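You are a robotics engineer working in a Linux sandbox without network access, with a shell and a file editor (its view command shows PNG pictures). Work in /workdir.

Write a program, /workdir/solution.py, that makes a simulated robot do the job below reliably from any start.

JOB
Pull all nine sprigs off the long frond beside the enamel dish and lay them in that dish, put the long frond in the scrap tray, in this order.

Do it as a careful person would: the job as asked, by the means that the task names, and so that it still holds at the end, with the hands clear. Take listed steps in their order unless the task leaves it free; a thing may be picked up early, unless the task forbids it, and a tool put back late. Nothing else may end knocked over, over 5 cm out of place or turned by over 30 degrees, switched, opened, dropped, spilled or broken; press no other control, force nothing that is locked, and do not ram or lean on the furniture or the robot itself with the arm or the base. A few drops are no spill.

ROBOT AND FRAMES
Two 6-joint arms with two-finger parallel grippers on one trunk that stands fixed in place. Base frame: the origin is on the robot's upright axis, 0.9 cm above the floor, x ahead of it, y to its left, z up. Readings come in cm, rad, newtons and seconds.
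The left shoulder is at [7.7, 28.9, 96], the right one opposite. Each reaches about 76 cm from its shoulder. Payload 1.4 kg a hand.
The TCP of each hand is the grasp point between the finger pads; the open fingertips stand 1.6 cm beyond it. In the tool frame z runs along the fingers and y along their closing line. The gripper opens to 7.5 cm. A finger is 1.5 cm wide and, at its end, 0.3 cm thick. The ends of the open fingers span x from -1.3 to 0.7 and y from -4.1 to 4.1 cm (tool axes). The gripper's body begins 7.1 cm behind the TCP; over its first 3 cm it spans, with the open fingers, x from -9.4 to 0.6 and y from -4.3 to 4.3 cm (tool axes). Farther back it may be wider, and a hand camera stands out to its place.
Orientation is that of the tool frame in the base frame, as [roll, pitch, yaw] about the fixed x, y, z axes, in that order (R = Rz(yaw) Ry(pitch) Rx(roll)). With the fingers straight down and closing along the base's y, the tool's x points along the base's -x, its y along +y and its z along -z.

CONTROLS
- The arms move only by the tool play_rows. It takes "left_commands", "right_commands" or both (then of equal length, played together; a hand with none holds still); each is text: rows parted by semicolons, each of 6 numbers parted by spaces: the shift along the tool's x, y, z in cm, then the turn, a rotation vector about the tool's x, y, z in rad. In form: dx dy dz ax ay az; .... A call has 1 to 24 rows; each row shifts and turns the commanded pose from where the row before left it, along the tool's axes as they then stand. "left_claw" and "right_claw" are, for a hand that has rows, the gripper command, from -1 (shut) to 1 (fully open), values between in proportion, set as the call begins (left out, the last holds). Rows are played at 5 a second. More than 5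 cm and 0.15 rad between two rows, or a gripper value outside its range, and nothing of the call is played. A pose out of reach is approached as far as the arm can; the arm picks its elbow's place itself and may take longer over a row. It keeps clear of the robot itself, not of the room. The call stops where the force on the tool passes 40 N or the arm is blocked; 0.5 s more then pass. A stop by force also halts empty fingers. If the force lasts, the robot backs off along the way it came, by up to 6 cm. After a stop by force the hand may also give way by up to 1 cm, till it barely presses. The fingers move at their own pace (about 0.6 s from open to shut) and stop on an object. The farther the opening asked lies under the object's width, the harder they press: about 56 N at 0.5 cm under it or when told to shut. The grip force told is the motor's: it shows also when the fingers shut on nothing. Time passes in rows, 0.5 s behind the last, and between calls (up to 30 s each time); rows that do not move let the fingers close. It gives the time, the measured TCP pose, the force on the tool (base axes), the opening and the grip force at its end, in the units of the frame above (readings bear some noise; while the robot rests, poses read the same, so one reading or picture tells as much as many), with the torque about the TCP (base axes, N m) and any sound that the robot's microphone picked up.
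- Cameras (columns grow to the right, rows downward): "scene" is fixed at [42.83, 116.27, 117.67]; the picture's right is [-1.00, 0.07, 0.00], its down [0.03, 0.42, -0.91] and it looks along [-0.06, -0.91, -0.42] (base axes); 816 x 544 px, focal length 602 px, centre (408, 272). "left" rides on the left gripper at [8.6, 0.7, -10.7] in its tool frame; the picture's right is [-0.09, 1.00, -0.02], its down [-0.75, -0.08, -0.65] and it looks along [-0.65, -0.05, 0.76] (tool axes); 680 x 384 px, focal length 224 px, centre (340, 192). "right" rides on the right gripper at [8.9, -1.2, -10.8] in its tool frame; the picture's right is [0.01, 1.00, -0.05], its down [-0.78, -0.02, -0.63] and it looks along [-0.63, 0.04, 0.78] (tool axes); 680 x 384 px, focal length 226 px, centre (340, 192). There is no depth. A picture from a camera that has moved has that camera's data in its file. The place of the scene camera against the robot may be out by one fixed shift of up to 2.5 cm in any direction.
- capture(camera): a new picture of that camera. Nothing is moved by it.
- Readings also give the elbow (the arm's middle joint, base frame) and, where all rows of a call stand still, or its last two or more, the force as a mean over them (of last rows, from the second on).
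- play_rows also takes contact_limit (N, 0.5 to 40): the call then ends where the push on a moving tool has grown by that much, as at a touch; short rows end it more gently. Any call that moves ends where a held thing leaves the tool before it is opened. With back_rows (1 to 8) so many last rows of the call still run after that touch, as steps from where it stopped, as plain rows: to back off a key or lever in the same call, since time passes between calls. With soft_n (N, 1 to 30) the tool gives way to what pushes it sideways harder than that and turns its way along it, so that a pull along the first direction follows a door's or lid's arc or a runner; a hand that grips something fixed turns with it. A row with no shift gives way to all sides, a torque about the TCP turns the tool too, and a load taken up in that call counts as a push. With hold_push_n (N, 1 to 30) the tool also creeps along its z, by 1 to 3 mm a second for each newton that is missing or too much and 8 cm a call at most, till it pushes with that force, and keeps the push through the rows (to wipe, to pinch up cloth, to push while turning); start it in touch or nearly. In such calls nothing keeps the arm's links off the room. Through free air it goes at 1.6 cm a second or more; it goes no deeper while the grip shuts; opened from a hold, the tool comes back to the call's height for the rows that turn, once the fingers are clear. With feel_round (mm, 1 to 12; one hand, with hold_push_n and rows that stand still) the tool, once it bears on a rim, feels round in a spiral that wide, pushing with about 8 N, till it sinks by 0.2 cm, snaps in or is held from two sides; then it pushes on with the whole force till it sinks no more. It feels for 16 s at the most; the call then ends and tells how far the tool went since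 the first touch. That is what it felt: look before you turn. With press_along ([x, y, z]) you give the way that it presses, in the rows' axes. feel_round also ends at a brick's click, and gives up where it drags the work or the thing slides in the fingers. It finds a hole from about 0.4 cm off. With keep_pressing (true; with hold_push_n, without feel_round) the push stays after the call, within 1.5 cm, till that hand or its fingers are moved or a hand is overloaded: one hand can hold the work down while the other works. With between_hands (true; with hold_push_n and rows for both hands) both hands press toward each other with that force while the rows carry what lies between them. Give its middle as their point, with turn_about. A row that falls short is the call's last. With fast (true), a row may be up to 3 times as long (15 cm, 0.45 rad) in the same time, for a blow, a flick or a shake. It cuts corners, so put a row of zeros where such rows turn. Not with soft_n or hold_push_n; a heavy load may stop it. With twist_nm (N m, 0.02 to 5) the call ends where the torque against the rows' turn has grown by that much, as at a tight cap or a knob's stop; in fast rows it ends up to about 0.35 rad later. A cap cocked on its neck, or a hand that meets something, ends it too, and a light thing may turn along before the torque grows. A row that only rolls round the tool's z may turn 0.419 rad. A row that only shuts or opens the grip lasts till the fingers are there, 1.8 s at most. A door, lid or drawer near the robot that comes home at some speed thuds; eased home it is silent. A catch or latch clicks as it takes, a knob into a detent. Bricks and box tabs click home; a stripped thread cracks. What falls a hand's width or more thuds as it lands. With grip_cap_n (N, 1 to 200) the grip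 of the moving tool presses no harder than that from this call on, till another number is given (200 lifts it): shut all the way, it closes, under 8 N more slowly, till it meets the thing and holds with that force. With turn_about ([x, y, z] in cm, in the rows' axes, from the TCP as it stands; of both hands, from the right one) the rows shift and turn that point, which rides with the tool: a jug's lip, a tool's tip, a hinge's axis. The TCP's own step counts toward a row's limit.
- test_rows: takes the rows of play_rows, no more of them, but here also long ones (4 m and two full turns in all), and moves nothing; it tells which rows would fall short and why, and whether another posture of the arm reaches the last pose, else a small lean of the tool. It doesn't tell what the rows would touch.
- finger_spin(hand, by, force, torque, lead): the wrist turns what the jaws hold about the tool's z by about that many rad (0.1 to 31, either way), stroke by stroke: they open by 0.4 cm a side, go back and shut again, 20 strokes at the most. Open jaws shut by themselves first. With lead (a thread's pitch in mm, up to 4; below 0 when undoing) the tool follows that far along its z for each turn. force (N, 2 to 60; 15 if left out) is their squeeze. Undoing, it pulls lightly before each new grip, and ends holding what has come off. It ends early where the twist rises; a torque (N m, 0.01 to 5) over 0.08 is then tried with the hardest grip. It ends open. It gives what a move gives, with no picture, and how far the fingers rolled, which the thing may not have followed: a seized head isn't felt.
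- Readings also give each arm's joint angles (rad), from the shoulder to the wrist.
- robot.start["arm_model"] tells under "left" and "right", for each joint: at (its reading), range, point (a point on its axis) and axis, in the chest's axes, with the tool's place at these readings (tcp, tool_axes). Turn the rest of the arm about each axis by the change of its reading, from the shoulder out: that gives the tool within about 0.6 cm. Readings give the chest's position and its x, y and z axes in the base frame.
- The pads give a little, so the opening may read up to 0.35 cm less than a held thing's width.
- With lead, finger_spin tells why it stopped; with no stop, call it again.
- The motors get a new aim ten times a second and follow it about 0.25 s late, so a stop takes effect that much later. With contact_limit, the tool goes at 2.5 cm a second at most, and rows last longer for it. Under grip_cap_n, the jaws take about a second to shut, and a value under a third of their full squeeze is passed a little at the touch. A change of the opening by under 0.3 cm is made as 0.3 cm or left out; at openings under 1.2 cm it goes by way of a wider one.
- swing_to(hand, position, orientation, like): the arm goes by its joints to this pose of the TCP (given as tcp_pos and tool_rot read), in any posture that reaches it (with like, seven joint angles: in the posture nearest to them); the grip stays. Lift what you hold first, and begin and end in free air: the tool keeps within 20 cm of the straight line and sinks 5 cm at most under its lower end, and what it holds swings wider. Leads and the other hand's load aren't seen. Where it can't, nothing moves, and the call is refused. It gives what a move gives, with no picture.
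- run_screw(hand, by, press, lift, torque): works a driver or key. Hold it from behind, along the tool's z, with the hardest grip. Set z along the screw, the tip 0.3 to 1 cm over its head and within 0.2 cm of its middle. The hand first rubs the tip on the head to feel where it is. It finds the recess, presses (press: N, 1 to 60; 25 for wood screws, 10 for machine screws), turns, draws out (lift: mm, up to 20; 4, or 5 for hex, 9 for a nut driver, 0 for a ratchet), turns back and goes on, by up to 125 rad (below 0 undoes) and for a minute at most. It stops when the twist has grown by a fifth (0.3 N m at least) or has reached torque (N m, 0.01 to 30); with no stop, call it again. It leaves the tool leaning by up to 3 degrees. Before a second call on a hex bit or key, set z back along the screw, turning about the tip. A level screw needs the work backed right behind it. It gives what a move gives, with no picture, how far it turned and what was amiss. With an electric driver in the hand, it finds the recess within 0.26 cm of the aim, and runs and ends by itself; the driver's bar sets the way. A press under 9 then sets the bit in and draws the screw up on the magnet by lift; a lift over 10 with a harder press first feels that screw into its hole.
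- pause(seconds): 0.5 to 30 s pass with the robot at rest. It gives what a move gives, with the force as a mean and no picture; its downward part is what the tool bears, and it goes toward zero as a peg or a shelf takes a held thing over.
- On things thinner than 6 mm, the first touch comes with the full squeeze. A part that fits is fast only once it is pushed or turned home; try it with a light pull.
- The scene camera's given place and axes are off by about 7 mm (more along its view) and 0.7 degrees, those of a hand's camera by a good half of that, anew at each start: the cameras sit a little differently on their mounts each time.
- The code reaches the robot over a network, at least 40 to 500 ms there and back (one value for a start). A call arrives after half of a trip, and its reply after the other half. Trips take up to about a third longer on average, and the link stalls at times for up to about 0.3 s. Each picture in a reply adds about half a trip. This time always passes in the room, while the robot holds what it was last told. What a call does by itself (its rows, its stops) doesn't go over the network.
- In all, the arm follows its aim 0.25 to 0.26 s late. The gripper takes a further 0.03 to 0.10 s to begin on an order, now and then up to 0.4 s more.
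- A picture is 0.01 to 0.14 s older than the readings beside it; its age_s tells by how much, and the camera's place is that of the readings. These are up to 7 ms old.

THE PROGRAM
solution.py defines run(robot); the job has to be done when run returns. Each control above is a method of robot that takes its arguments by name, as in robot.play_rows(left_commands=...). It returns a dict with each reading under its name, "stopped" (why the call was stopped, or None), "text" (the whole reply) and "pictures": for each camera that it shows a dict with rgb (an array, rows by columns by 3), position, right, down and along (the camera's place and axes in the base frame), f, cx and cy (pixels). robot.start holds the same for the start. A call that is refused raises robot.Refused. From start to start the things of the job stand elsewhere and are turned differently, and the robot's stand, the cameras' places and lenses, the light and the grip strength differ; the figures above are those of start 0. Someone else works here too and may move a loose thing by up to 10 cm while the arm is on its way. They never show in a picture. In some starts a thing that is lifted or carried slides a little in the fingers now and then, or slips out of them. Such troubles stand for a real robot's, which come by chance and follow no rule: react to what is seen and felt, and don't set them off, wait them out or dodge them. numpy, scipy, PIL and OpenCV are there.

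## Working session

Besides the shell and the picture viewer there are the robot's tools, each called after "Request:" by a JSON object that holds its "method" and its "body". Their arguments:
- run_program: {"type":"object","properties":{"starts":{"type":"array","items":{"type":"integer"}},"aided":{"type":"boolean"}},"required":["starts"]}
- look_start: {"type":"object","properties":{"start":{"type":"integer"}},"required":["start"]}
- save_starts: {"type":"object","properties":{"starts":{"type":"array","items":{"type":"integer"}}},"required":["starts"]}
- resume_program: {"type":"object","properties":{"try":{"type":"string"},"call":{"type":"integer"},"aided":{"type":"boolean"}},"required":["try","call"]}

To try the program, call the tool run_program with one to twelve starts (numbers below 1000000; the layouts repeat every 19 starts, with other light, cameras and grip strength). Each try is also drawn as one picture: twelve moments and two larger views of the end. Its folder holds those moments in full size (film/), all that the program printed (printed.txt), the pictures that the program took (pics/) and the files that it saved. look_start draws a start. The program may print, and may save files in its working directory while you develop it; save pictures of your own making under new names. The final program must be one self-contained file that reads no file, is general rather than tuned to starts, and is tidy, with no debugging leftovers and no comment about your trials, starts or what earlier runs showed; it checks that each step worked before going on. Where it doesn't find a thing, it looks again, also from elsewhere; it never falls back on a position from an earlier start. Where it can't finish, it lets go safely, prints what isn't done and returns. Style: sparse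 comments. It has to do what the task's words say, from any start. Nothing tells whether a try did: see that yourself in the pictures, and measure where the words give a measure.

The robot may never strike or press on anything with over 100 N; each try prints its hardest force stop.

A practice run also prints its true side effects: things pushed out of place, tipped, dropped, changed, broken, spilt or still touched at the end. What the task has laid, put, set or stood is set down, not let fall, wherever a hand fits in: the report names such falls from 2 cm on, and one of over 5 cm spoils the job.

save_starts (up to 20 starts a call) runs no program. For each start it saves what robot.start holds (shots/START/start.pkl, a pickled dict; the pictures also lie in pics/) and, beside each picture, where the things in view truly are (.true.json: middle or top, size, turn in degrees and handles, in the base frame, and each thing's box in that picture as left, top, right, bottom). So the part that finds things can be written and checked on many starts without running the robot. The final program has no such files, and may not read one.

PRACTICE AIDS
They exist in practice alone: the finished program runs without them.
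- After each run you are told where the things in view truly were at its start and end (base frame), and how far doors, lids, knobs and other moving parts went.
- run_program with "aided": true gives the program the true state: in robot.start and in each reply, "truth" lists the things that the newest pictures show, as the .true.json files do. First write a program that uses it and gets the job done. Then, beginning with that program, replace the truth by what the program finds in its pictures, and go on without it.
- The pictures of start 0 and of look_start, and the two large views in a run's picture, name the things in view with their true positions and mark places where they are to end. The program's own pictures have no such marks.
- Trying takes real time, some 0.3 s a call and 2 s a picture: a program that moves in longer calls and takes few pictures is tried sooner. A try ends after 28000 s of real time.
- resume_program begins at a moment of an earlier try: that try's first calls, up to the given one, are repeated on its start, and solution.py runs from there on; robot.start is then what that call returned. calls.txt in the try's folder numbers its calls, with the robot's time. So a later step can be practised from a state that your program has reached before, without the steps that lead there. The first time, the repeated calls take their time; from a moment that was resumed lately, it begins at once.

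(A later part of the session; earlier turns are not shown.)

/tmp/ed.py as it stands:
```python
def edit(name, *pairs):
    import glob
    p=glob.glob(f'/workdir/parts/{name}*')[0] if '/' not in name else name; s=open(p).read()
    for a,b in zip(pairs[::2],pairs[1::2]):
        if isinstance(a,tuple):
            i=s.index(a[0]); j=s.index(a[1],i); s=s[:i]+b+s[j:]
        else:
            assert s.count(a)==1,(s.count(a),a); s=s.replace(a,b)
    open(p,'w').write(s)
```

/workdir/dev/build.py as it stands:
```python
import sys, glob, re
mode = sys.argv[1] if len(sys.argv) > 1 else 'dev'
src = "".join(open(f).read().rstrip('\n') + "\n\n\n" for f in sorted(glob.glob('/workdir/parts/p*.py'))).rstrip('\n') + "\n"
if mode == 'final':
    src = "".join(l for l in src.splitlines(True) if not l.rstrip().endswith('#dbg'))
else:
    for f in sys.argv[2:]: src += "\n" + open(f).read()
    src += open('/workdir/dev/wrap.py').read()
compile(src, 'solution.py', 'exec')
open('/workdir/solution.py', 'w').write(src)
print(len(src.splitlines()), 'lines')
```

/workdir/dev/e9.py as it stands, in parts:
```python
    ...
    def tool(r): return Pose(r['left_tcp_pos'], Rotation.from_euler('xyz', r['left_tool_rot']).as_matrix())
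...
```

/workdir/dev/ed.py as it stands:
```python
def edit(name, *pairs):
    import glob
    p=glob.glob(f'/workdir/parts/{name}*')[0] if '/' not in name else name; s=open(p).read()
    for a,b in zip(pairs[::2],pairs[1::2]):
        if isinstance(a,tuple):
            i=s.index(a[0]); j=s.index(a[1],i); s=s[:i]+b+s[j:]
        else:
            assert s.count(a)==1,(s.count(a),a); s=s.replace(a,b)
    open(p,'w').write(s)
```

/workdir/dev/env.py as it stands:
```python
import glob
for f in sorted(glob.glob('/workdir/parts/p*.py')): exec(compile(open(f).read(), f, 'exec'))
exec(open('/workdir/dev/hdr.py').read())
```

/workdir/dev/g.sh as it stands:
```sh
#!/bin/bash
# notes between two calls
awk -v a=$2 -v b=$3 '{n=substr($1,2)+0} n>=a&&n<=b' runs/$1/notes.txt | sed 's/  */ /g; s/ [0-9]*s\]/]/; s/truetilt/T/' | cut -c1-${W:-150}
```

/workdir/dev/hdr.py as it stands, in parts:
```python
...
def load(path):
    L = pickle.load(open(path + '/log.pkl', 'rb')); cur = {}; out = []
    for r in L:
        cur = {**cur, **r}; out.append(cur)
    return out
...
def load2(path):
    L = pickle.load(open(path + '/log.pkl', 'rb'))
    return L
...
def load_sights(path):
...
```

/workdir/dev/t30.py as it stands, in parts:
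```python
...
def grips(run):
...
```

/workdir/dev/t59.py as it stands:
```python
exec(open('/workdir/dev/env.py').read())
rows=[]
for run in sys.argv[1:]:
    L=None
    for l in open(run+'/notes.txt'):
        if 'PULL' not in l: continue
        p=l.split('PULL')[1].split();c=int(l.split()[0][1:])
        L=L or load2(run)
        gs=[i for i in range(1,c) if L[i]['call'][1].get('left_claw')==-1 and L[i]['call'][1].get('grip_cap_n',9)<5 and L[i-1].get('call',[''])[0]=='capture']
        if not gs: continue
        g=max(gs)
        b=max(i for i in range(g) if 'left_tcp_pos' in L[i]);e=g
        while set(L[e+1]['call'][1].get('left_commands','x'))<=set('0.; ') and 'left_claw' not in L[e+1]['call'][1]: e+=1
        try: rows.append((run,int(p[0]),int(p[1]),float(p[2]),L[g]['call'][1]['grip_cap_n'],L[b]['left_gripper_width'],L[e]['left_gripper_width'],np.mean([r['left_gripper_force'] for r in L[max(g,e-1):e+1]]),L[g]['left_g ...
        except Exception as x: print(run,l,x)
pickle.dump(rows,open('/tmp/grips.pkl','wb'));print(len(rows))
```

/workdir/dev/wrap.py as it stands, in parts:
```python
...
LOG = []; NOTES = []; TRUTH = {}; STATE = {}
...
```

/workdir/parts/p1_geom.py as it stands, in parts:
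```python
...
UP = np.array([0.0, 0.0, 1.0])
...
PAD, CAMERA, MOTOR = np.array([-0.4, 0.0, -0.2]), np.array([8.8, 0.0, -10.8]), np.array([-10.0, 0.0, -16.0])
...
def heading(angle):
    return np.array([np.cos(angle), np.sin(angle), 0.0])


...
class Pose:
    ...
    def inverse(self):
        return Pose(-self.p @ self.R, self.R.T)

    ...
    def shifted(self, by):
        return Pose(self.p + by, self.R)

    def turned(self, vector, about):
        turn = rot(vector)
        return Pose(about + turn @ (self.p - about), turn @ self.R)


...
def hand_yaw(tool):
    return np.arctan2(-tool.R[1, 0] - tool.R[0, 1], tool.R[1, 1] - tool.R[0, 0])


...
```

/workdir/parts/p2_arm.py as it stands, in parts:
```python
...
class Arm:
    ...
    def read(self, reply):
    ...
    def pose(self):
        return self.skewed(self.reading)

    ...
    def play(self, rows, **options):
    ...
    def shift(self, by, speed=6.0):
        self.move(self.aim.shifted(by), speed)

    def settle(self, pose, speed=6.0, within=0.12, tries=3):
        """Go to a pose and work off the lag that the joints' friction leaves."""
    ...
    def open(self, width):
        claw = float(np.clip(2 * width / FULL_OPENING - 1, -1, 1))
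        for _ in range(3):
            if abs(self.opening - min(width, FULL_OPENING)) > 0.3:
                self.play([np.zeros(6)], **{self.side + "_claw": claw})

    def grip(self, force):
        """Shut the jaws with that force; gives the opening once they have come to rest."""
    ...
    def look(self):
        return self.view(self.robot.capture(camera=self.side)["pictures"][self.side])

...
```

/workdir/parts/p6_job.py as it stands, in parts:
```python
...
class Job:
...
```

```bash
cd /workdir && python3 dev/t59.py $(ls runs/02[3-9]*/notes.txt runs/03[0138]*/notes.txt | xargs -n1 dirname) | tail -3; cat > /tmp/a.py <<'E'
import pickle,numpy as np
R=pickle.load(open('/tmp/grips.pkl','rb'))
caps=sorted({r[4] for r in R})
for c in caps:
    S=[r for r in R if r[4]==c and r[6]>2]
    f=np.array([r[7] for r in S]);tr=np.array([r[5]-r[6] for r in S])
    print('cap',c,len(S),'force pct',np.percentile(f,[0,10,25,50,75,90,97,100]).round(1),'lost',sum(r[9] for r in S))
    print(' travel',np.sort(tr).round(2))
    P=np.arange(0.2,0.8,0.005);a=[abs(np.exp(2j*np.pi*tr/p).mean()) for p in P];print(' period',P[np.argmax(a)],max(a))
for s in range(9):
    S=[r for r in R if r[1]==s and r[6]>2 and r[4]==1.5]
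    print(s,len(S),'lost',sum(r[9] for r in S),' '.join(f"{r[2]}:{r[3]}>{r[6]}/{r[7]:.1f}"+'X'*r[9] for r in sorted(S,key=lambda r:r[7])))
E
python3 /tmp/a.py
```

```text
96
cap 1.5 96 force pct [ 0.7  1.1  1.7  2.4  3.2  4.5  6.4 11.1] lost 13
 travel [1.48 1.49 1.58 1.77 1.78 1.8  1.84 1.85 1.86 1.87 1.95 1.96 1.96 1.98
 2.03 2.03 2.08 2.09 2.12 2.13 2.14 2.14 2.2  2.2  2.24 2.24 2.25 2.27
 2.33 2.33 2.37 2.39 2.44 2.45 2.56 2.65 2.67 2.68 2.69 2.69 2.75 2.75
 2.75 2.75 2.75 2.76 2.76 2.76 2.76 2.78 2.79 2.82 2.82 2.82 2.84 2.84
 2.87 2.92 2.96 2.96 2.97 2.99 3.   3.01 3.01 3.03 3.04 3.04 3.07 3.1
 3.12 3.12 3.12 3.13 3.13 3.14 3.14 3.14 3.14 3.14 3.15 3.15 3.16 3.16
 3.17 3.18 3.18 3.18 3.19 3.25 3.26 3.37 3.41 3.42 3.45 3.93]
 period 0.4150000000000002 0.2966793510370911
0 9 lost 4 -69:4.9>4.46/1.1 -74:5.1>4.63/1.1X -74:5.1>4.54/1.4X -73:5.1>4.71/1.6X -74:4.9>4.34/2.2 -74:5.1>4.35/2.7X 103:5.1>4.37/3.1 109:4.8>4.13/3.2 110:4.9>3.56/6.0
1 10 lost 0 -105:5.2>4.44/1.5 -108:5.0>4.6/1.6 -105:5.2>4.48/1.6 -105:5.1>4.45/2.1 -105:5.1>4.49/2.2 -105:5.1>4.44/2.3 -105:5.1>4.19/2.8 -98:5.2>4.29/3.2 -103:5.2>4.35/4.2 -105:5.0>3.82/5.0
2 11 lost 5 -68:5.0>4.82/0.7X -64:5.0>4.7/0.8X -69:5.1>4.81/1.0X -69:5.1>4.81/1.1X -69:5.1>4.83/1.1 -69:5.0>4.66/2.2X 109:5.1>4.38/2.5 109:5.0>4.36/2.6 -69:5.1>4.33/2.9 -69:5.1>4.33/3.1 -64:4.9>4.24/3.3
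3 11 lost 0 -110:4.8>4.49/1.1 -110:4.8>4.27/1.7 -115:4.6>4.2/2.3 -110:4.8>4.24/2.4 -116:4.7>4.18/2.4 -115:4.7>4.05/2.5 -110:4.8>4.13/2.8 -110:4.8>4.04/3.1 -110:4.8>4.09/3.8 -116:4.6>3.8/5.4 -115:4.6>3.8/8.7
4 11 lost 1 105:5.2>4.73/0.9 -75:5.2>4.62/1.8X -75:5.3>4.54/2.4 -75:5.3>4.49/2.5 -80:5.4>4.5/2.7 -75:5.2>4.4/2.7 -75:5.2>4.35/2.7 -75:5.2>4.3/3.1 -80:5.5>4.33/3.5 -75:5.3>4.38/3.6 -75:5.3>4.05/6.3
5 11 lost 0 -110:4.6>4.09/1.1 -110:4.6>4.15/1.2 -110:4.6>4.21/1.2 -109:4.6>4.21/1.9 -110:4.6>3.76/2.0 -109:4.6>3.96/2.9 -104:4.9>4.03/2.9 -110:4.6>3.81/3.2 -110:4.5>3.72/4.8 -110:4.5>3.51/5.6 -110:4.5>3.67/6.8
6 11 lost 3 -70:4.5>4.02/1.4 -70:4.5>3.92/1.8X -70:4.6>4.03/1.9 -70:4.5>3.94/2.0 -70:4.5>4.05/2.0X -70:4.6>3.87/2.4 -70:4.6>4.0/2.4 -70:4.5>3.76/3.2 -70:4.7>3.74/3.8 -69:4.6>3.9/3.9 -70:4.5>3.76/4.4X
7 11 lost 0 -120:4.7>4.32/0.8 -120:4.6>4.52/0.8 -120:4.7>4.51/0.9 -120:4.7>4.42/1.3 -120:4.7>4.38/1.6 -115:4.8>4.34/1.7 -120:4.6>3.98/2.7 -115:4.9>4.11/3.2 -120:4.7>3.9/3.4 -115:4.9>4.1/3.4 -120:4.7>3.86/11.1
8 11 lost 0 175:4.6>4.24/1.4 -5:4.4>4.04/1.8 175:4.6>3.96/1.9 175:4.4>4.05/2.2 175:4.4>4.04/2.2 165:4.5>3.85/2.3 170:4.4>3.97/2.6 175:4.6>3.96/2.7 175:4.6>3.89/3.2 175:4.6>3.85/4.0 175:4.6>3.75/4.7
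```

```bash
cd /workdir && cat dev/e16.py; W=200 bash dev/g.sh 038_start138 205 236; python3 - <<'E'
exec(open('/workdir/dev/env.py').read())
L=load2('runs/038_start138')
for i in (232,233,234): print(L[i]['call'], L[i]['text'][:700],'\n')
print([t for t in L[233]['truth'] if t['name']=='leafy sprig'][0])
E
```

```text
RESUME=('038_start138',231)
def run(robot):
    Z='0 0 0 0 0 0'
    def go(n=2,**k):
        r=robot.play_rows(left_commands=';'.join([Z]*n),**k);STATE['f']=r['left_gripper_force'];STATE['w']=r['left_gripper_width'];return f"{r['left_gripper_width']}/{r['left_gripper_force']}"+'P'*('pop' in r['text'])+'S'*bool(r['stopped'])
    for w in np.linspace(7.3,6.0,16):
        o=[go(4,grip_cap_n=1.0,left_claw=-1)];f=STATE['f'];o+=[go()]
        if f+STATE['f']<4.8:
            o+=['step',go(1,grip_cap_n=6,left_claw=(STATE['w']-.33)/3.75-1),'shut',go(2,grip_cap_n=1.5,left_claw=-1),go()]
        print(*o);go(1,left_claw=w/3.75-1)
[206] sight 0.91 x [ 0.12 0.03 -0.04] [-0. -0.2 0.4] ERR [-0.19 -0.73 0.3 ] yaw 1.1 T 1 tilt [ 0.5 -1. ]
[206] line_up 0.0 [-0.16 -0.05 0.09] [ 0.7 -0.2 0.4]
[209] HEARD play_rows heard: pop
[209] PULL 3 -110 4.8 4.27 4.28 1 1
[211] == lay
[211] LAY [-1.59 3.53 0.57] -128.33 -0.97
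[215] release [-0.06 0.05 0.03] 4.27
[219] == pluck
[221] sight 0.91 x [ 0.22 -0.46 0.25] [ 0.5 -0.2 -0.3] ERR [ 0.31 -1.45 0.05] yaw 0.2 T 1 tilt [ 0.1 -0. ]
[221] plan 2 1.03
[221] MEET left [2] cost 0.0 at [-9. 1.5 3.93] 93.39 tips [16.43 -3.47 -0.69] -68.92 [-0.24 -0.15] w 5.05 7.31
[227] sight 0.95 x [-0.32 0.24 -0.12] [-0.4 1.2 -0.4] ERR [ 0.18 -0.74 0.15] yaw 1.2 T 1 tilt [-1. -0.8]
[227] line_up 3.6 [-0.33 0.26 -0.29] [-0.8 -0.1 -0. ]
[231] sight 0.96 x [-0.07 0.23 0.17] [ 0.1 0.5 -0.5] ERR [ 0.07 -0.83 0.19] yaw 0.7 T 1 tilt [-1.5 -0.7]
[231] line_up 0.0 [-0.17 0.13 0.05] [-0.7 -0.4 -0.4]
[234] HEARD play_rows heard: pop, thud
[234] SHORT stopped in row 4 (left hand): the held thing left the tool; the commanded pose is now the measured one
[234] PULL 2 -69 5.1 4.81 2.21 0 1
[236] == lay
[236] SETBACK a sprig slipped out of the hand
('play_rows', {'left_commands': '0.00000 0.00000 0.00000 0.00000 0.00000 0.00000; 0.00000 0.00000 0.00000 0.00000 0.00000 0.00000; 0.00000 0.00000 0.00000 0.00000 0.00000 0.00000; 0.00000 0.00000 0.00000 0.00000 0.00000 0.00000', 'grip_cap_n': 1.5, 'left_claw': -1}) t: 318.4
left_tcp_pos: [48.3, 6.53, 80.81]
left_tool_rot: [-2.927, 0.241, -2.688]
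left_contact_force: [-0.2, -1.2, 0.5]
left_mean force: [0.32, -0.5, 0.19]
left_torque: [0.07, -0.01, 0.01]
left_gripper_width: 4.81
left_gripper_force: 0.6
left_joint angles: [0.456, 0.771, 0.0, 1.457, 0.595, 1.623, 0.873]
left_elbow: [24.31, 21.0, 114.9]
right_tcp_pos: [46.08, -8.43, 82.47]
right_tool_rot: [3.135, -0.59, 1.546]
right_contact_force: [-0.9, 1.8, -0.9]
right_mean force: [-0.35, 0.21, -0.27]
right_torque: [-0.1, 0.02, 0.04]
right_gripper_width: 0.42
right_gripper_force: 50.9
right_joint angles: [0.215, 0.703, 0.0, 1.744, 0.529, 1.002, 1.861]
right_elbow: [24.71, -25.9, 116.1]
left joints allow a t 

('play_rows', {'left_commands': '0.00000 0.00000 0.00000 0.00000 0.00000 0.00000; 0.00000 0.00000 0.00000 0.00000 0.00000 0.00000'}) t: 319.4
left_tcp_pos: [48.3, 6.53, 80.81]
left_tool_rot: [-2.927, 0.241, -2.688]
left_contact_force: [-0.5, -0.7, 0.5]
left_mean force: [-0.09, -0.7, 0.06]
left_torque: [0.03, 0.03, 0.02]
left_gripper_width: 4.81
left_gripper_force: 1.5
left_joint angles: [0.456, 0.771, 0.0, 1.457, 0.595, 1.623, 0.873]
left_elbow: [24.31, 21.0, 114.9]
right_tcp_pos: [46.08, -8.43, 82.47]
right_tool_rot: [3.135, -0.59, 1.546]
right_contact_force: [-0.5, 1.3, 1.3]
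right_mean force: [-0.75, 0.84, -0.26]
right_torque: [-0.09, -0.01, 0.0]
right_gripper_width: 0.42
right_gripper_force: 51.1
right_joint angles: [0.215, 0.703, 0.0, 1.744, 0.529, 1.002, 1.861]
right_elbow: [24.71, -25.9, 116.1]
left joints allow a t 

('play_rows', {'left_commands': '-0.11792 -0.10209 -0.47505 -0.00005 0.00011 -0.00017; -0.11784 -0.10209 -0.47507 -0.00005 0.00011 -0.00017; -0.11777 -0.10208 -0.47509 -0.00005 0.00011 -0.00017; -0.11770 -0.10208 -0.47511 -0.00005 0.00011 -0.00017'}) t: 322.4
left_tcp_pos: [48.29, 6.69, 82.53]
left_tool_rot: [-2.932, 0.237, -2.691]
left_contact_force: [1.3, -0.9, -0.3]
left_torque: [0.03, 0.0, -0.01]
left_gripper_width: 2.21
left_gripper_force: 0.1
left_joint angles: [0.452, 0.747, 0.0, 1.426, 0.656, 1.621, 0.869]
left_elbow: [23.9, 21.32, 115.4]
right_tcp_pos: [46.09, -8.39, 82.5]
right_tool_rot: [3.136, -0.593, 1.546]
right_contact_force: [-0.8, 0.8, 0.3]
right_torque: [0.02, 0.0, 0.0]
right_gripper_width: 0.42
right_gripper_force: 51.3
right_joint angles: [0.215, 0.703, 0.0, 1.744, 0.529, 0.998, 1.861]
right_elbow: [24.71, -25.9, 116.1]
left joints allow a turn about the tool's z of: [2.967, -1.047]
chest position: [-0.0, -0.02, 96.0] 

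{'name': 'leafy sprig', 'centre': [49.9, 0.0, 81.1], 'size': [6.1, 8.1, 1.8], 'yaw': 92.0, 'tilt': 1, 'foot_top_z': [80.1, 82.1]}
```

```bash
cd /workdir && cat > dev/e17.py <<'E'
RESUME=('038_start138',231)
def run(robot):
    job=Job(robot);STATE['job']=job;arm=job.left
    def show(tag):
        r=LOG[-1];s=min((t for t in r['truth'] if t['name']=='leafy sprig'),key=lambda t:np.linalg.norm(t['centre']-arm.reading.p))
        print(tag,r['left_gripper_width'],r['left_gripper_force'],arm.reading.p.round(2),(s['centre']-arm.reading.p).round(2),s['yaw'],s['tilt'],s['foot_top_z'],arm.pops)
    arm.grip(1.5);show('grip');arm.look()
    try:
        for i in range(9):
            arm.shift(0.25*UP,3);show(i)
            if i%2:arm.look()
    except Setback as s: show(s);arm.look()
E
python3 dev/build.py dev dev/e17.py
```

```text
1906 lines
```

Request:
{"method": "resume_program", "body": {"try": "038_start138", "call": 231, "aided": true}}

```text
start 138: the program ran to its end; ended at 327 s after 16 calls; force stops 0; side effects: long frond is still touched; long sprig is still touched; picture: runs/041_start138/film.png
truly, at the start (base frame, cm): enamel dish middle [49.0, 16.5, 77.3], turned 101.0 degrees; leafy sprig middle [47.9, -35.5, 76.7], turned 69.0 degrees; leafy sprig middle [39.4, -32.7, 76.7], turned 69.0 degrees; leafy sprig middle [50.1, -28.2, 76.7], turned 69.0 degrees; leafy sprig middle [42.3, -25.6, 76.7], turned 69.0 degrees; leafy sprig middle [52.5, -20.9, 76.7], turned 69.0 degrees; leafy sprig middle [46.0, -18.1, 76.7], turned 69.0 degrees; leafy sprig middle [54.8, -14.6, 76.7], turned 69.0 degrees; leafy sprig middle [49.0, -11.8, 76.7], turned 69.0 degrees; leafy sprig middle [53.4, -8.0, 76.7], turned 69.0 degrees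; long frond middle [46.4, -27.0, 76.1], turned 69.0 degrees; scrap tray top [51.0, 59.1, 76.2], turned 87.0 degrees
truly, at the end (base frame, cm): enamel dish middle [49.0, 16.5, 77.3], turned 101.0 degrees; leafy sprig middle [49.9, 0.0, 81.2], turned 92.0 degrees; leafy sprig middle [41.0, -0.8, 81.0], turned 92.0 degrees; leafy sprig middle [48.7, 7.8, 82.5], turned 93.0 degrees; leafy sprig middle [46.1, 14.9, 77.1], turned -19.0 degrees; leafy sprig middle [44.2, 20.0, 77.1], turned 31.0 degrees; leafy sprig middle [52.3, 21.3, 77.1], turned -10.0 degrees; leafy sprig middle [47.2, 26.1, 77.1], turned 163.0 degrees; leafy sprig middle [51.9, 27.1, 77.1], turned 4.0 degrees; leafy sprig middle [42.4, 25.3, 77.1], turned 152.0 degrees; long frond middle [45.2, 7.2, 80.4], turned 92.0 degrees; scrap tray top [51.0, 59.1, 76.2], turned 87.0 degrees; steel bowl middle [77.0, 29.2, 82.3], turned 102.0 degrees; large steel basin middle [87.4, -11.3, 83.2], turned 82.0 degrees
grip 4.51 2.1 [48.34  6.55 80.85] [0.76 0.95 0.25] 92.0 1 [80.1, 82.1] 6
0 4.51 2.2 [48.34  6.54 80.9 ] [0.76 0.96 0.2 ] 92.0 1 [80.1, 82.1] 6
1 4.51 1.8 [48.37  6.6  80.88] [0.73 0.9  0.22] 92.0 1 [80.1, 82.1] 6
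2 4.51 1.3 [48.43  6.67 80.97] [0.67 0.83 0.13] 92.0 1 [80.1, 82.1] 6
3 4.51 2.3 [48.41  6.7  80.99] [0.69 0.8  0.11] 92.0 1 [80.1, 82.1] 6
4 4.51 1.5 [48.33  6.75 81.32] [0.67 0.85 0.18] 93.0 2 [80.4, 82.5] 7
5 4.51 2.0 [48.23  6.83 81.74] [0.67 0.77 0.16] 93.0 2 [80.9, 83.0] 7
6 4.51 1.5 [48.13  6.88 81.98] [0.67 0.82 0.12] 93.0 2 [81.1, 83.2] 7
7 4.51 1.4 [48.07  6.92 82.17] [0.73 0.78 0.23] 93.0 2 [81.3, 83.4] 7
8 4.51 1.7 [48.03  7.07 82.35] [0.67 0.73 0.15] 93.0 2 [81.5, 83.6] 7
```

```bash
cd /workdir && python3 - <<'E'
exec(open('/workdir/dev/ed.py').read())
edit('dev/e17.py',"    arm.grip(1.5);show('grip');arm.look()\n","""    for w in (7.31,7.2,7.0,7.31,7.1,6.9,7.4):
        arm.grip(1.5);show('grip')
        if arm.opening>4.7: break
        arm.open(w)
    arm.look()
""")
E
python3 dev/build.py dev dev/e17.py
```

```text
1910 lines
```

Request:
{"method": "resume_program", "body": {"try": "038_start138", "call": 231, "aided": true}}

```text
start 138: the program ran to its end; ended at 354 s after 32 calls; force stops 0; side effects: long frond is still touched; long sprig is still touched; picture: runs/042_start138/film.png
truly, at the start (base frame, cm): enamel dish middle [49.0, 16.5, 77.3], turned 101.0 degrees; leafy sprig middle [47.9, -35.5, 76.7], turned 69.0 degrees; leafy sprig middle [39.4, -32.7, 76.7], turned 69.0 degrees; leafy sprig middle [50.1, -28.2, 76.7], turned 69.0 degrees; leafy sprig middle [42.3, -25.6, 76.7], turned 69.0 degrees; leafy sprig middle [52.5, -20.9, 76.7], turned 69.0 degrees; leafy sprig middle [46.0, -18.1, 76.7], turned 69.0 degrees; leafy sprig middle [54.8, -14.6, 76.7], turned 69.0 degrees; leafy sprig middle [49.0, -11.8, 76.7], turned 69.0 degrees; leafy sprig middle [53.4, -8.0, 76.7], turned 69.0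 degrees; long frond middle [46.4, -27.0, 76.1], turned 69.0 degrees; scrap tray top [51.0, 59.1, 76.2], turned 87.0 degrees
truly, at the end (base frame, cm): enamel dish middle [49.0, 16.5, 77.3], turned 101.0 degrees; leafy sprig middle [49.8, 0.1, 81.2], turned 93.0 degrees; leafy sprig middle [40.9, -0.8, 81.0], turned 93.0 degrees; leafy sprig middle [48.7, 7.4, 80.2], turned 89.0 degrees; leafy sprig middle [46.1, 14.9, 77.1], turned -19.0 degrees; leafy sprig middle [44.2, 20.0, 77.1], turned 31.0 degrees; leafy sprig middle [52.3, 21.3, 77.1], turned -10.0 degrees; leafy sprig middle [47.2, 26.1, 77.1], turned 163.0 degrees; leafy sprig middle [51.9, 27.1, 77.1], turned 4.0 degrees; leafy sprig middle [42.4, 25.3, 77.1], turned 152.0 degrees; long frond middle [45.1, 7.2, 80.5], turned 93.0 degrees; scrap tray top [51.0, 59.1, 76.2], turned 87.0 degrees; steel bowl middle [77.0, 29.2, 82.3], turned 102.0 degrees; large steel basin middle [87.4, -11.3, 83.2], turned 82.0 degrees
grip 4.51 2.1 [48.34  6.55 80.85] [0.76 0.95 0.25] 92.0 1 [80.1, 82.1] 6
grip 4.56 2.0 [48.31  6.53 80.82] [0.79 0.97 0.28] 92.0 1 [80.1, 82.1] 6
grip 4.42 2.2 [48.32  6.56 80.8 ] [0.78 0.94 0.2 ] 92.0 1 [80.0, 82.0] 6
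grip 4.45 2.3 [48.35  6.53 80.82] [0.75 0.97 0.18] 92.0 1 [80.0, 82.0] 6
grip 4.42 2.7 [48.34  6.53 80.8 ] [0.76 0.97 0.2 ] 92.0 1 [80.0, 82.0] 6
grip 4.74 0.7 [48.34  6.54 80.8 ] [0.76 0.96 0.2 ] 92.0 1 [80.0, 82.0] 6
0 4.52 2.3 [48.35  6.56 80.81] [0.75 0.94 0.19] 92.0 1 [80.0, 82.0] 6
1 4.52 1.5 [48.37  6.6  80.83] [0.73 0.9  0.17] 92.0 1 [80.0, 82.0] 6
2 4.52 1.7 [48.39  6.63 80.85] [0.71 0.87 0.15] 92.0 1 [80.0, 82.0] 6
3 4.52 1.9 [48.35  6.67 80.91] [0.75 0.83 0.19] 93.0 1 [80.1, 82.1] 6
4 4.52 1.2 [48.29  6.77 81.39] [0.71 0.83 0.21] 92.0 1 [80.5, 82.6] 7
5 4.18 4.3 [48.19  6.79 81.62] [ 0.61  0.41 -2.12] 90.0 32 [76.3, 82.7] 7
6 3.84 4.5 [48.16  6.94 81.99] [ 0.54  0.36 -2.19] 89.0 33 [76.5, 83.1] 7
7 3.84 4.7 [48.2   7.01 82.14] [ 0.5   0.39 -2.24] 89.0 33 [76.6, 83.1] 7
8 3.84 4.0 [48.14  7.03 82.49] [ 0.56  0.37 -2.29] 89.0 33 [77.0, 83.5] 7
```

```bash
cd /workdir && ls runs/042_start138/pics | head; cat dev/see.py; python3 - <<'E'
import cv2,glob,numpy as np
fs=sorted(glob.glob('/workdir/runs/042_start138/pics/*left*.png'));print(fs)
ims=[cv2.resize(cv2.imread(f)[90:300,200:480],None,fx=2.2,fy=2.2,interpolation=cv2.INTER_CUBIC) for f in fs[-4:]]
cv2.imwrite('/workdir/v/a.png',np.vstack([np.hstack(ims[:2]),np.hstack(ims[2:4])]))
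E
```

```text
267_left.json
267_left.png
287_left.json
287_left.png
290_left.json
290_left.png
293_left.json
293_left.png
296_left.json
296_left.png
exec(open('/workdir/dev/env.py').read())
L,F,S,views=load_sights(sys.argv[1]);ims=[]
for c in sys.argv[2:]:
    if c=='m':
        grid,green,leafy=F.debug
        im=np.where(leafy[...,None],cv2.applyColorMap(np.uint8(grid[...,2]/2.4*255),cv2.COLORMAP_JET),u8(green,-.1,.6))
        for h in F.hulls: cv2.polylines(im,[np.int32((h-grid[0,0,:2])*14)],True,(255,255,255))
        ims.append(cv2.resize(im[::-1],(1360,748)));continue
    c=int(c)
    if c in S:
        for v in views(S[c]): ims.append(overlay(v,F,Pose(*S[c]['out']),S[c]['sprigs']))
    else: ims.append(cv2.resize(list(with_pics('',c,L[c])['pictures'].values())[0]['rgb'][...,::-1],(1360,768)))
    cv2.putText(ims[-1],str(c),(10,40),0,1.2,(255,0,255),2)
sheet([i if c=='m' or 'm' in sys.argv else i[:600] for i in ims],min(2,len(ims)),scale=.58 if len(ims)>1 else .9)
['/workdir/runs/042_start138/pics/267_left.png', '/workdir/runs/042_start138/pics/287_left.png', '/workdir/runs/042_start138/pics/290_left.png', '/workdir/runs/042_start138/pics/293_left.png', '/workdir/runs/042_start138/pics/296_left.png', '/workdir/runs/042_start138/pics/300_left.png']
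```

View /workdir/v/a.png

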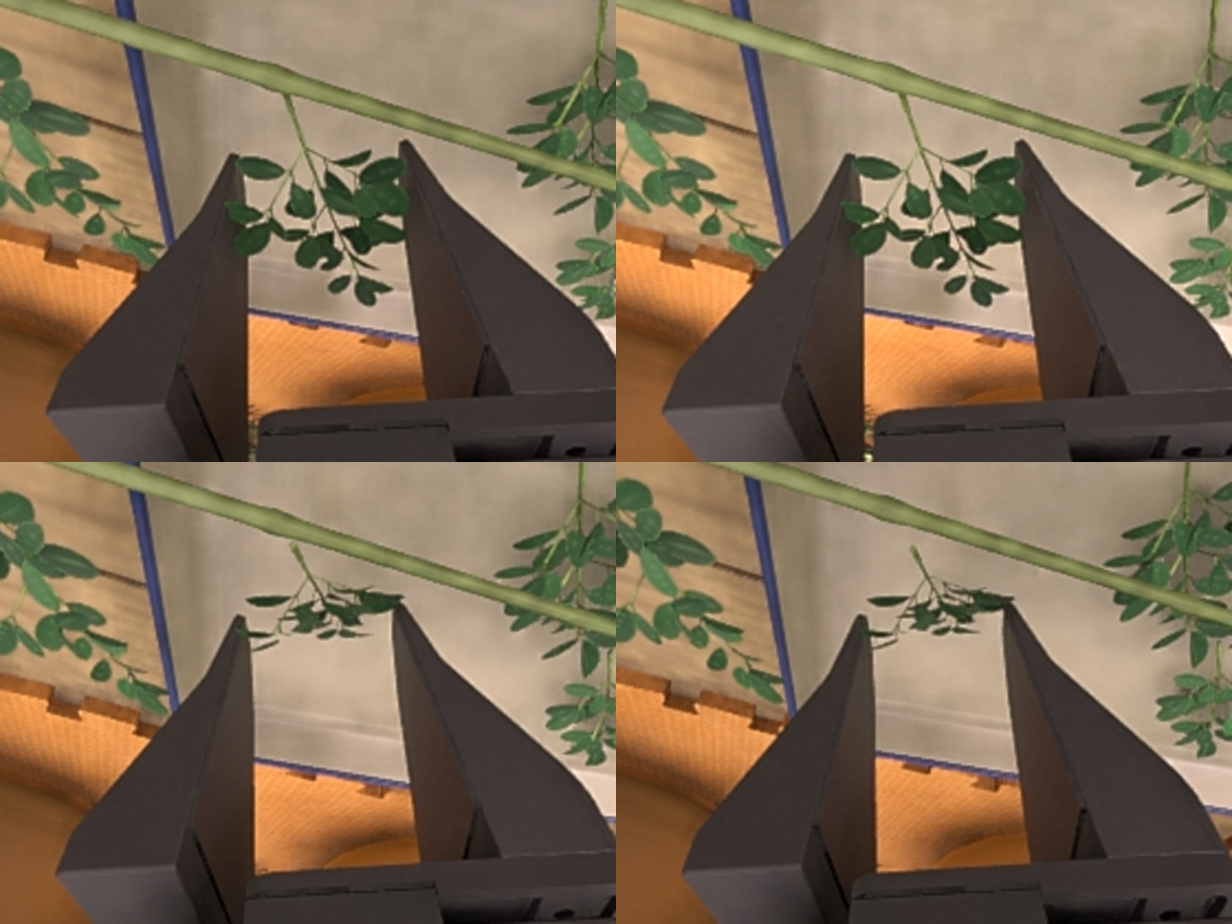

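```bash
cd /workdir && cat > dev/t60.py <<'E'
exec(open('/workdir/dev/env.py').read())
import re
out=[]
for run in sys.argv[1:]:
    L,F,S,views=load_sights(run)
    for l in open(run+'/notes.txt'):
        if 'PULL' not in l: continue
        p=l.split('PULL')[1].split();c=int(l.split()[0][1:]);s=int(p[0])
        k=max(i for i in S if i<c);tool=Pose(*S[k]['views'][0][2]);pose=Pose(*S[k]['out'])
        pts=tool.inverse(pose(F.leaves[s]));o=''
        for side in (-1,1):
            q=pts[side*pts[:,1]>(side*pts[:,1]).max()-0.35]
            d=(q[:,0]-(0.7-1.3*(1.6-q[:,2])))/1.64
            o+=f" | x{q[:,0].min():+.1f}..{q[:,0].max():+.1f} z{q[:,2].mean():+.1f} slope{d.mean():+.1f}/{d.max():+.1f}"
        out.append(f"s{s} {p[1]:>4} {'XX' if p[5]=='0' or float(p[4])<3.2 else '  '} {run[14:]:>3} {p[3]}"+o)
print(*sorted(out),sep='\n')
E
python3 dev/t60.py runs/038_start1{36,38,44,45,46}
```

```text
s0  -74    144 4.34 | x-1.0..+0.3 z+0.2 slope+0.5/+1.1 | x-5.7..+0.2 z+0.6 slope-2.4/+1.6
s0  -74 XX 138 4.54 | x-0.7..+0.8 z+0.0 slope+0.8/+1.6 | x-5.8..-1.4 z+0.5 slope-2.3/+1.0
s0  -74 XX 145 4.35 | x-0.6..+0.8 z+0.1 slope+0.8/+1.5 | x-5.3..-1.4 z+0.5 slope-2.0/+0.8
s0  -74 XX 146 4.63 | x-0.8..+0.8 z+0.3 slope+0.6/+1.3 | x-5.9..+0.6 z+0.5 slope-1.9/+1.8
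s0  109    136 4.13 | x-1.5..+4.4 z-0.8 slope+1.9/+4.4 | x-1.5..+0.2 z+0.5 slope+0.2/+0.7
s1 -105    136 3.82 | x-1.0..+0.5 z+0.2 slope+0.4/+1.5 | x-0.7..+0.1 z-0.1 slope+0.7/+1.1
s1 -105    138 4.45 | x-1.1..+0.4 z+0.3 slope+0.2/+1.2 | x-0.8..-0.1 z-0.0 slope+0.6/+1.0
s1 -105    145 4.48 | x-0.7..+0.7 z-0.1 slope+0.7/+1.8 | x-0.4..+1.1 z-0.4 slope+1.2/+2.8
s1 -108    144 4.6 | x-1.2..+0.5 z+0.2 slope+0.4/+1.3 | x-1.8..+0.0 z-0.7 slope+1.0/+1.6
s2  -64    136 4.24 | x-1.1..+0.7 z-0.2 slope+0.8/+1.5 | x-2.1..+1.4 z+0.3 slope+0.3/+2.2
s2  -68 XX 144 4.82 | x-1.1..+0.7 z-0.5 slope+1.1/+1.8 | x-3.9..+0.5 z+0.2 slope+0.1/+1.6
s2  -69 XX 138 4.81 | x-1.1..+0.7 z-0.5 slope+1.1/+1.6 | x-4.2..+0.5 z+0.2 slope-0.1/+1.4
s2  -69 XX 145 4.66 | x-1.1..+0.8 z-0.5 slope+1.1/+1.7 | x-4.0..+0.7 z+0.1 slope+0.2/+1.5
s2  -69 XX 146 4.81 | x-1.2..+0.6 z-0.6 slope+1.1/+1.7 | x-4.2..+0.4 z+0.1 slope+0.1/+1.4
s3 -110    136 4.24 | x-1.8..+1.3 z+0.1 slope+0.4/+1.6 | x-2.0..+1.1 z-0.5 slope+1.2/+2.0
s3 -110    138 4.27 | x-1.9..+1.4 z+0.1 slope+0.4/+1.7 | x-2.0..+1.2 z-0.6 slope+1.4/+2.2
s3 -110    145 4.13 | x-1.6..+1.4 z+0.2 slope+0.3/+1.6 | x-2.0..+1.3 z-0.4 slope+1.2/+2.0
s3 -110    146 4.09 | x-1.7..+1.5 z+0.1 slope+0.5/+1.8 | x-2.0..+1.2 z-0.6 slope+1.3/+2.2
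s3 -116    144 3.8 | x-2.1..+1.3 z-0.3 slope+1.0/+2.1 | x-2.0..+1.4 z-0.3 slope+1.0/+2.1
s4  -75    136 4.4 | x-0.2..+0.3 z-0.3 slope+1.1/+1.3 | x-4.4..-1.1 z+0.1 slope-0.4/+0.7
s4  -75    138 4.35 | x-0.1..+0.4 z-0.3 slope+1.2/+1.4 | x-2.7..-1.0 z-0.1 slope-0.1/+1.0
s4  -75    144 4.3 | x-0.3..+0.3 z-0.3 slope+1.1/+1.3 | x-2.8..-1.2 z-0.1 slope-0.2/+0.8
s4  -75    145 4.05 | x-0.0..+0.5 z-0.2 slope+1.2/+1.3 | x-4.3..-0.9 z+0.1 slope-0.4/+1.0
s4  -75    146 4.54 | x-0.0..+0.4 z-0.4 slope+1.3/+1.5 | x-2.4..-1.0 z-0.0 slope-0.1/+0.9
s5 -104    138 4.03 | x-1.5..+0.3 z-0.2 slope+0.6/+1.5 | x+1.6..+3.6 z-1.0 slope+3.2/+4.2
s5 -109    145 4.21 | x-1.4..+0.2 z-0.2 slope+0.5/+1.2 | x-2.1..+4.1 z-0.9 slope+2.7/+4.4
s5 -110    136 3.72 | x-1.6..+0.2 z-0.4 slope+0.8/+1.5 | x-1.9..+3.8 z-0.4 slope+1.6/+3.9
s5 -110    144 3.76 | x-1.6..+0.2 z-0.4 slope+0.7/+1.5 | x-1.9..+4.3 z-0.5 slope+2.2/+4.2
s5 -110    146 4.21 | x-1.9..+0.0 z-0.5 slope+0.7/+1.6 | x-2.1..+4.1 z-0.7 slope+2.1/+4.3
s6  -70    136 4.02 | x-1.2..+0.4 z-0.4 slope+0.9/+1.6 | x-0.2..+0.5 z-0.2 slope+1.1/+1.3
s6  -70    138 3.94 | x-1.1..-0.3 z-0.4 slope+0.8/+1.3 | x-0.1..+0.7 z-0.3 slope+1.2/+1.4
s6  -70    144 3.76 | x-1.0..-0.3 z-0.3 slope+0.7/+1.1 | x-0.0..+0.7 z-0.2 slope+1.2/+1.5
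s6  -70    146 4.0 | x-1.0..+0.4 z-0.4 slope+0.8/+1.6 | x-0.1..+0.6 z-0.4 slope+1.3/+1.6
s6  -70 XX 145 3.76 | x-1.0..+0.6 z-0.5 slope+1.1/+1.9 | x-0.0..+0.7 z-0.5 slope+1.4/+1.5
s7 -115    138 4.11 | x-1.2..+0.0 z-0.2 slope+0.6/+1.3 | x-1.3..+2.2 z-0.7 slope+2.2/+2.9
s7 -115    144 4.34 | x-1.1..+0.2 z-0.1 slope+0.7/+1.3 | x-1.3..+2.3 z-0.7 slope+2.1/+2.9
s7 -115    145 4.1 | x-1.1..+0.1 z-0.2 slope+0.7/+1.3 | x-1.3..+2.2 z-0.6 slope+1.9/+2.9
s7 -120    136 4.52 | x-1.1..+0.2 z-0.0 slope+0.7/+1.2 | x-2.3..+2.7 z-0.5 slope+1.6/+3.1
s7 -120    146 4.42 | x-1.0..+0.3 z+0.1 slope+0.6/+1.2 | x-2.3..+2.7 z-0.4 slope+1.3/+3.1
s8   -5    144 4.04 | x-0.9..+0.5 z-0.1 slope+0.6/+1.1 | x-0.3..+0.2 z-0.6 slope+1.3/+1.5
s8  175    136 3.75 | x-1.1..-0.2 z-0.2 slope+0.6/+0.9 | x-1.3..+0.1 z+0.1 slope+0.6/+0.9
s8  175    138 4.05 | x-1.4..-0.5 z-0.2 slope+0.5/+0.8 | x-1.3..-0.1 z+0.0 slope+0.5/+0.8
s8  175    145 3.89 | x-1.2..-0.4 z-0.3 slope+0.6/+0.9 | x-1.3..+0.1 z+0.1 slope+0.4/+0.9
s8  175    146 4.04 | x-1.2..-0.1 z-0.4 slope+0.8/+1.1 | x-1.1..+0.2 z-0.0 slope+0.7/+1.2
```

```bash
cd /workdir && cat > dev/e18.py <<'E'
RESUME=('038_start138',231)
def run(robot):
    job=Job(robot);STATE['job']=job;arm=job.left
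    arm.play([np.zeros(6)]);arm.command=arm.reading;home=arm.pose;fw=heading(hand_yaw(home))
    def show(tag):
        r=LOG[-1];s=min((t for t in r['truth'] if t['name']=='leafy sprig'),key=lambda t:np.linalg.norm(t['centre']-arm.reading.p))
        print(tag,r['left_gripper_width'],r['left_gripper_force'],(s['centre']-arm.reading.p).round(1),s['yaw'],s['tilt'],arm.pops,end=' | ')
    for dx,dz,dyaw in VARIANTS:
        try:
            goal=home.turned(np.radians(dyaw)*UP,home(PAD)).shifted(dx*fw+dz*UP);arm.settle(goal);print(dx,dz,dyaw,end=': ')
            arm.grip(1.5);show('g');arm.shift(2*UP,3);arm.play([np.zeros(6)]*3);show('up')
            arm.settle(goal,3);arm.open(7.2);show('re');print()
        except Setback as s: show(s);break
VARIANTS=[(.4,-.7,0)]*3+[(0,-.7,0)]*3+[(.3,-.35,0)]*3+[(0,0,8)]*3+[(0,0,0)]*3
E
python3 dev/build.py dev dev/e18.py
```

```text
1908 lines
```

Request:
{"method": "resume_program", "body": {"try": "038_start138", "call": 231, "aided": true}}

```text
start 138: the program ran to its end; ended at 328 s after 9 calls; force stops 0; side effects: long frond is still touched; long sprig is still touched; picture: runs/043_start138/film.png
truly, at the start (base frame, cm): enamel dish middle [49.0, 16.5, 77.3], turned 101.0 degrees; leafy sprig middle [47.9, -35.5, 76.7], turned 69.0 degrees; leafy sprig middle [39.4, -32.7, 76.7], turned 69.0 degrees; leafy sprig middle [50.1, -28.2, 76.7], turned 69.0 degrees; leafy sprig middle [42.3, -25.6, 76.7], turned 69.0 degrees; leafy sprig middle [52.5, -20.9, 76.7], turned 69.0 degrees; leafy sprig middle [46.0, -18.1, 76.7], turned 69.0 degrees; leafy sprig middle [54.8, -14.6, 76.7], turned 69.0 degrees; leafy sprig middle [49.0, -11.8, 76.7], turned 69.0 degrees; leafy sprig middle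 [53.4, -8.0, 76.7], turned 69.0 degrees; long frond middle [46.4, -27.0, 76.1], turned 69.0 degrees; scrap tray top [51.0, 59.1, 76.2], turned 87.0 degrees
truly, at the end (base frame, cm): enamel dish middle [49.0, 16.5, 77.3], turned 101.0 degrees; leafy sprig middle [49.9, 0.0, 81.2], turned 92.0 degrees; leafy sprig middle [41.0, -0.8, 81.0], turned 92.0 degrees; leafy sprig middle [48.2, 5.9, 79.1], turned -75.0 degrees; leafy sprig middle [46.1, 14.9, 77.1], turned -19.0 degrees; leafy sprig middle [44.2, 20.0, 77.1], turned 31.0 degrees; leafy sprig middle [52.3, 21.3, 77.1], turned -10.0 degrees; leafy sprig middle [47.2, 26.1, 77.1], turned 163.0 degrees; leafy sprig middle [51.9, 27.1, 77.1], turned 4.0 degrees; leafy sprig middle [42.4, 25.3, 77.1], turned 152.0 degrees; long frond middle [45.2, 7.2, 80.5], turned 92.0 degrees; scrap tray top [51.0, 59.1, 76.2], turned 87.0 degrees; steel bowl middle [77.0, 29.2, 82.3], turned 102.0 degrees; large steel basin middle [87.4, -11.3, 83.2], turned 82.0 degrees; wilted sprig middle [93.1, 13.7, 77.0], turned -171.0 degrees
0.4 -0.7 0: g 4.69 1.2 [0.2 0.8 0.6] 92.0 1 6 | up 4.62 1.1 [0.4 0.8 0.6] 93.0 2 7 | stopped in row 5 (left hand): the held thing left the tool; the commanded pose is now the measured one 2.99 0.5 [-0.9 -0.5 -1.4] -75.0 120 7 |
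```

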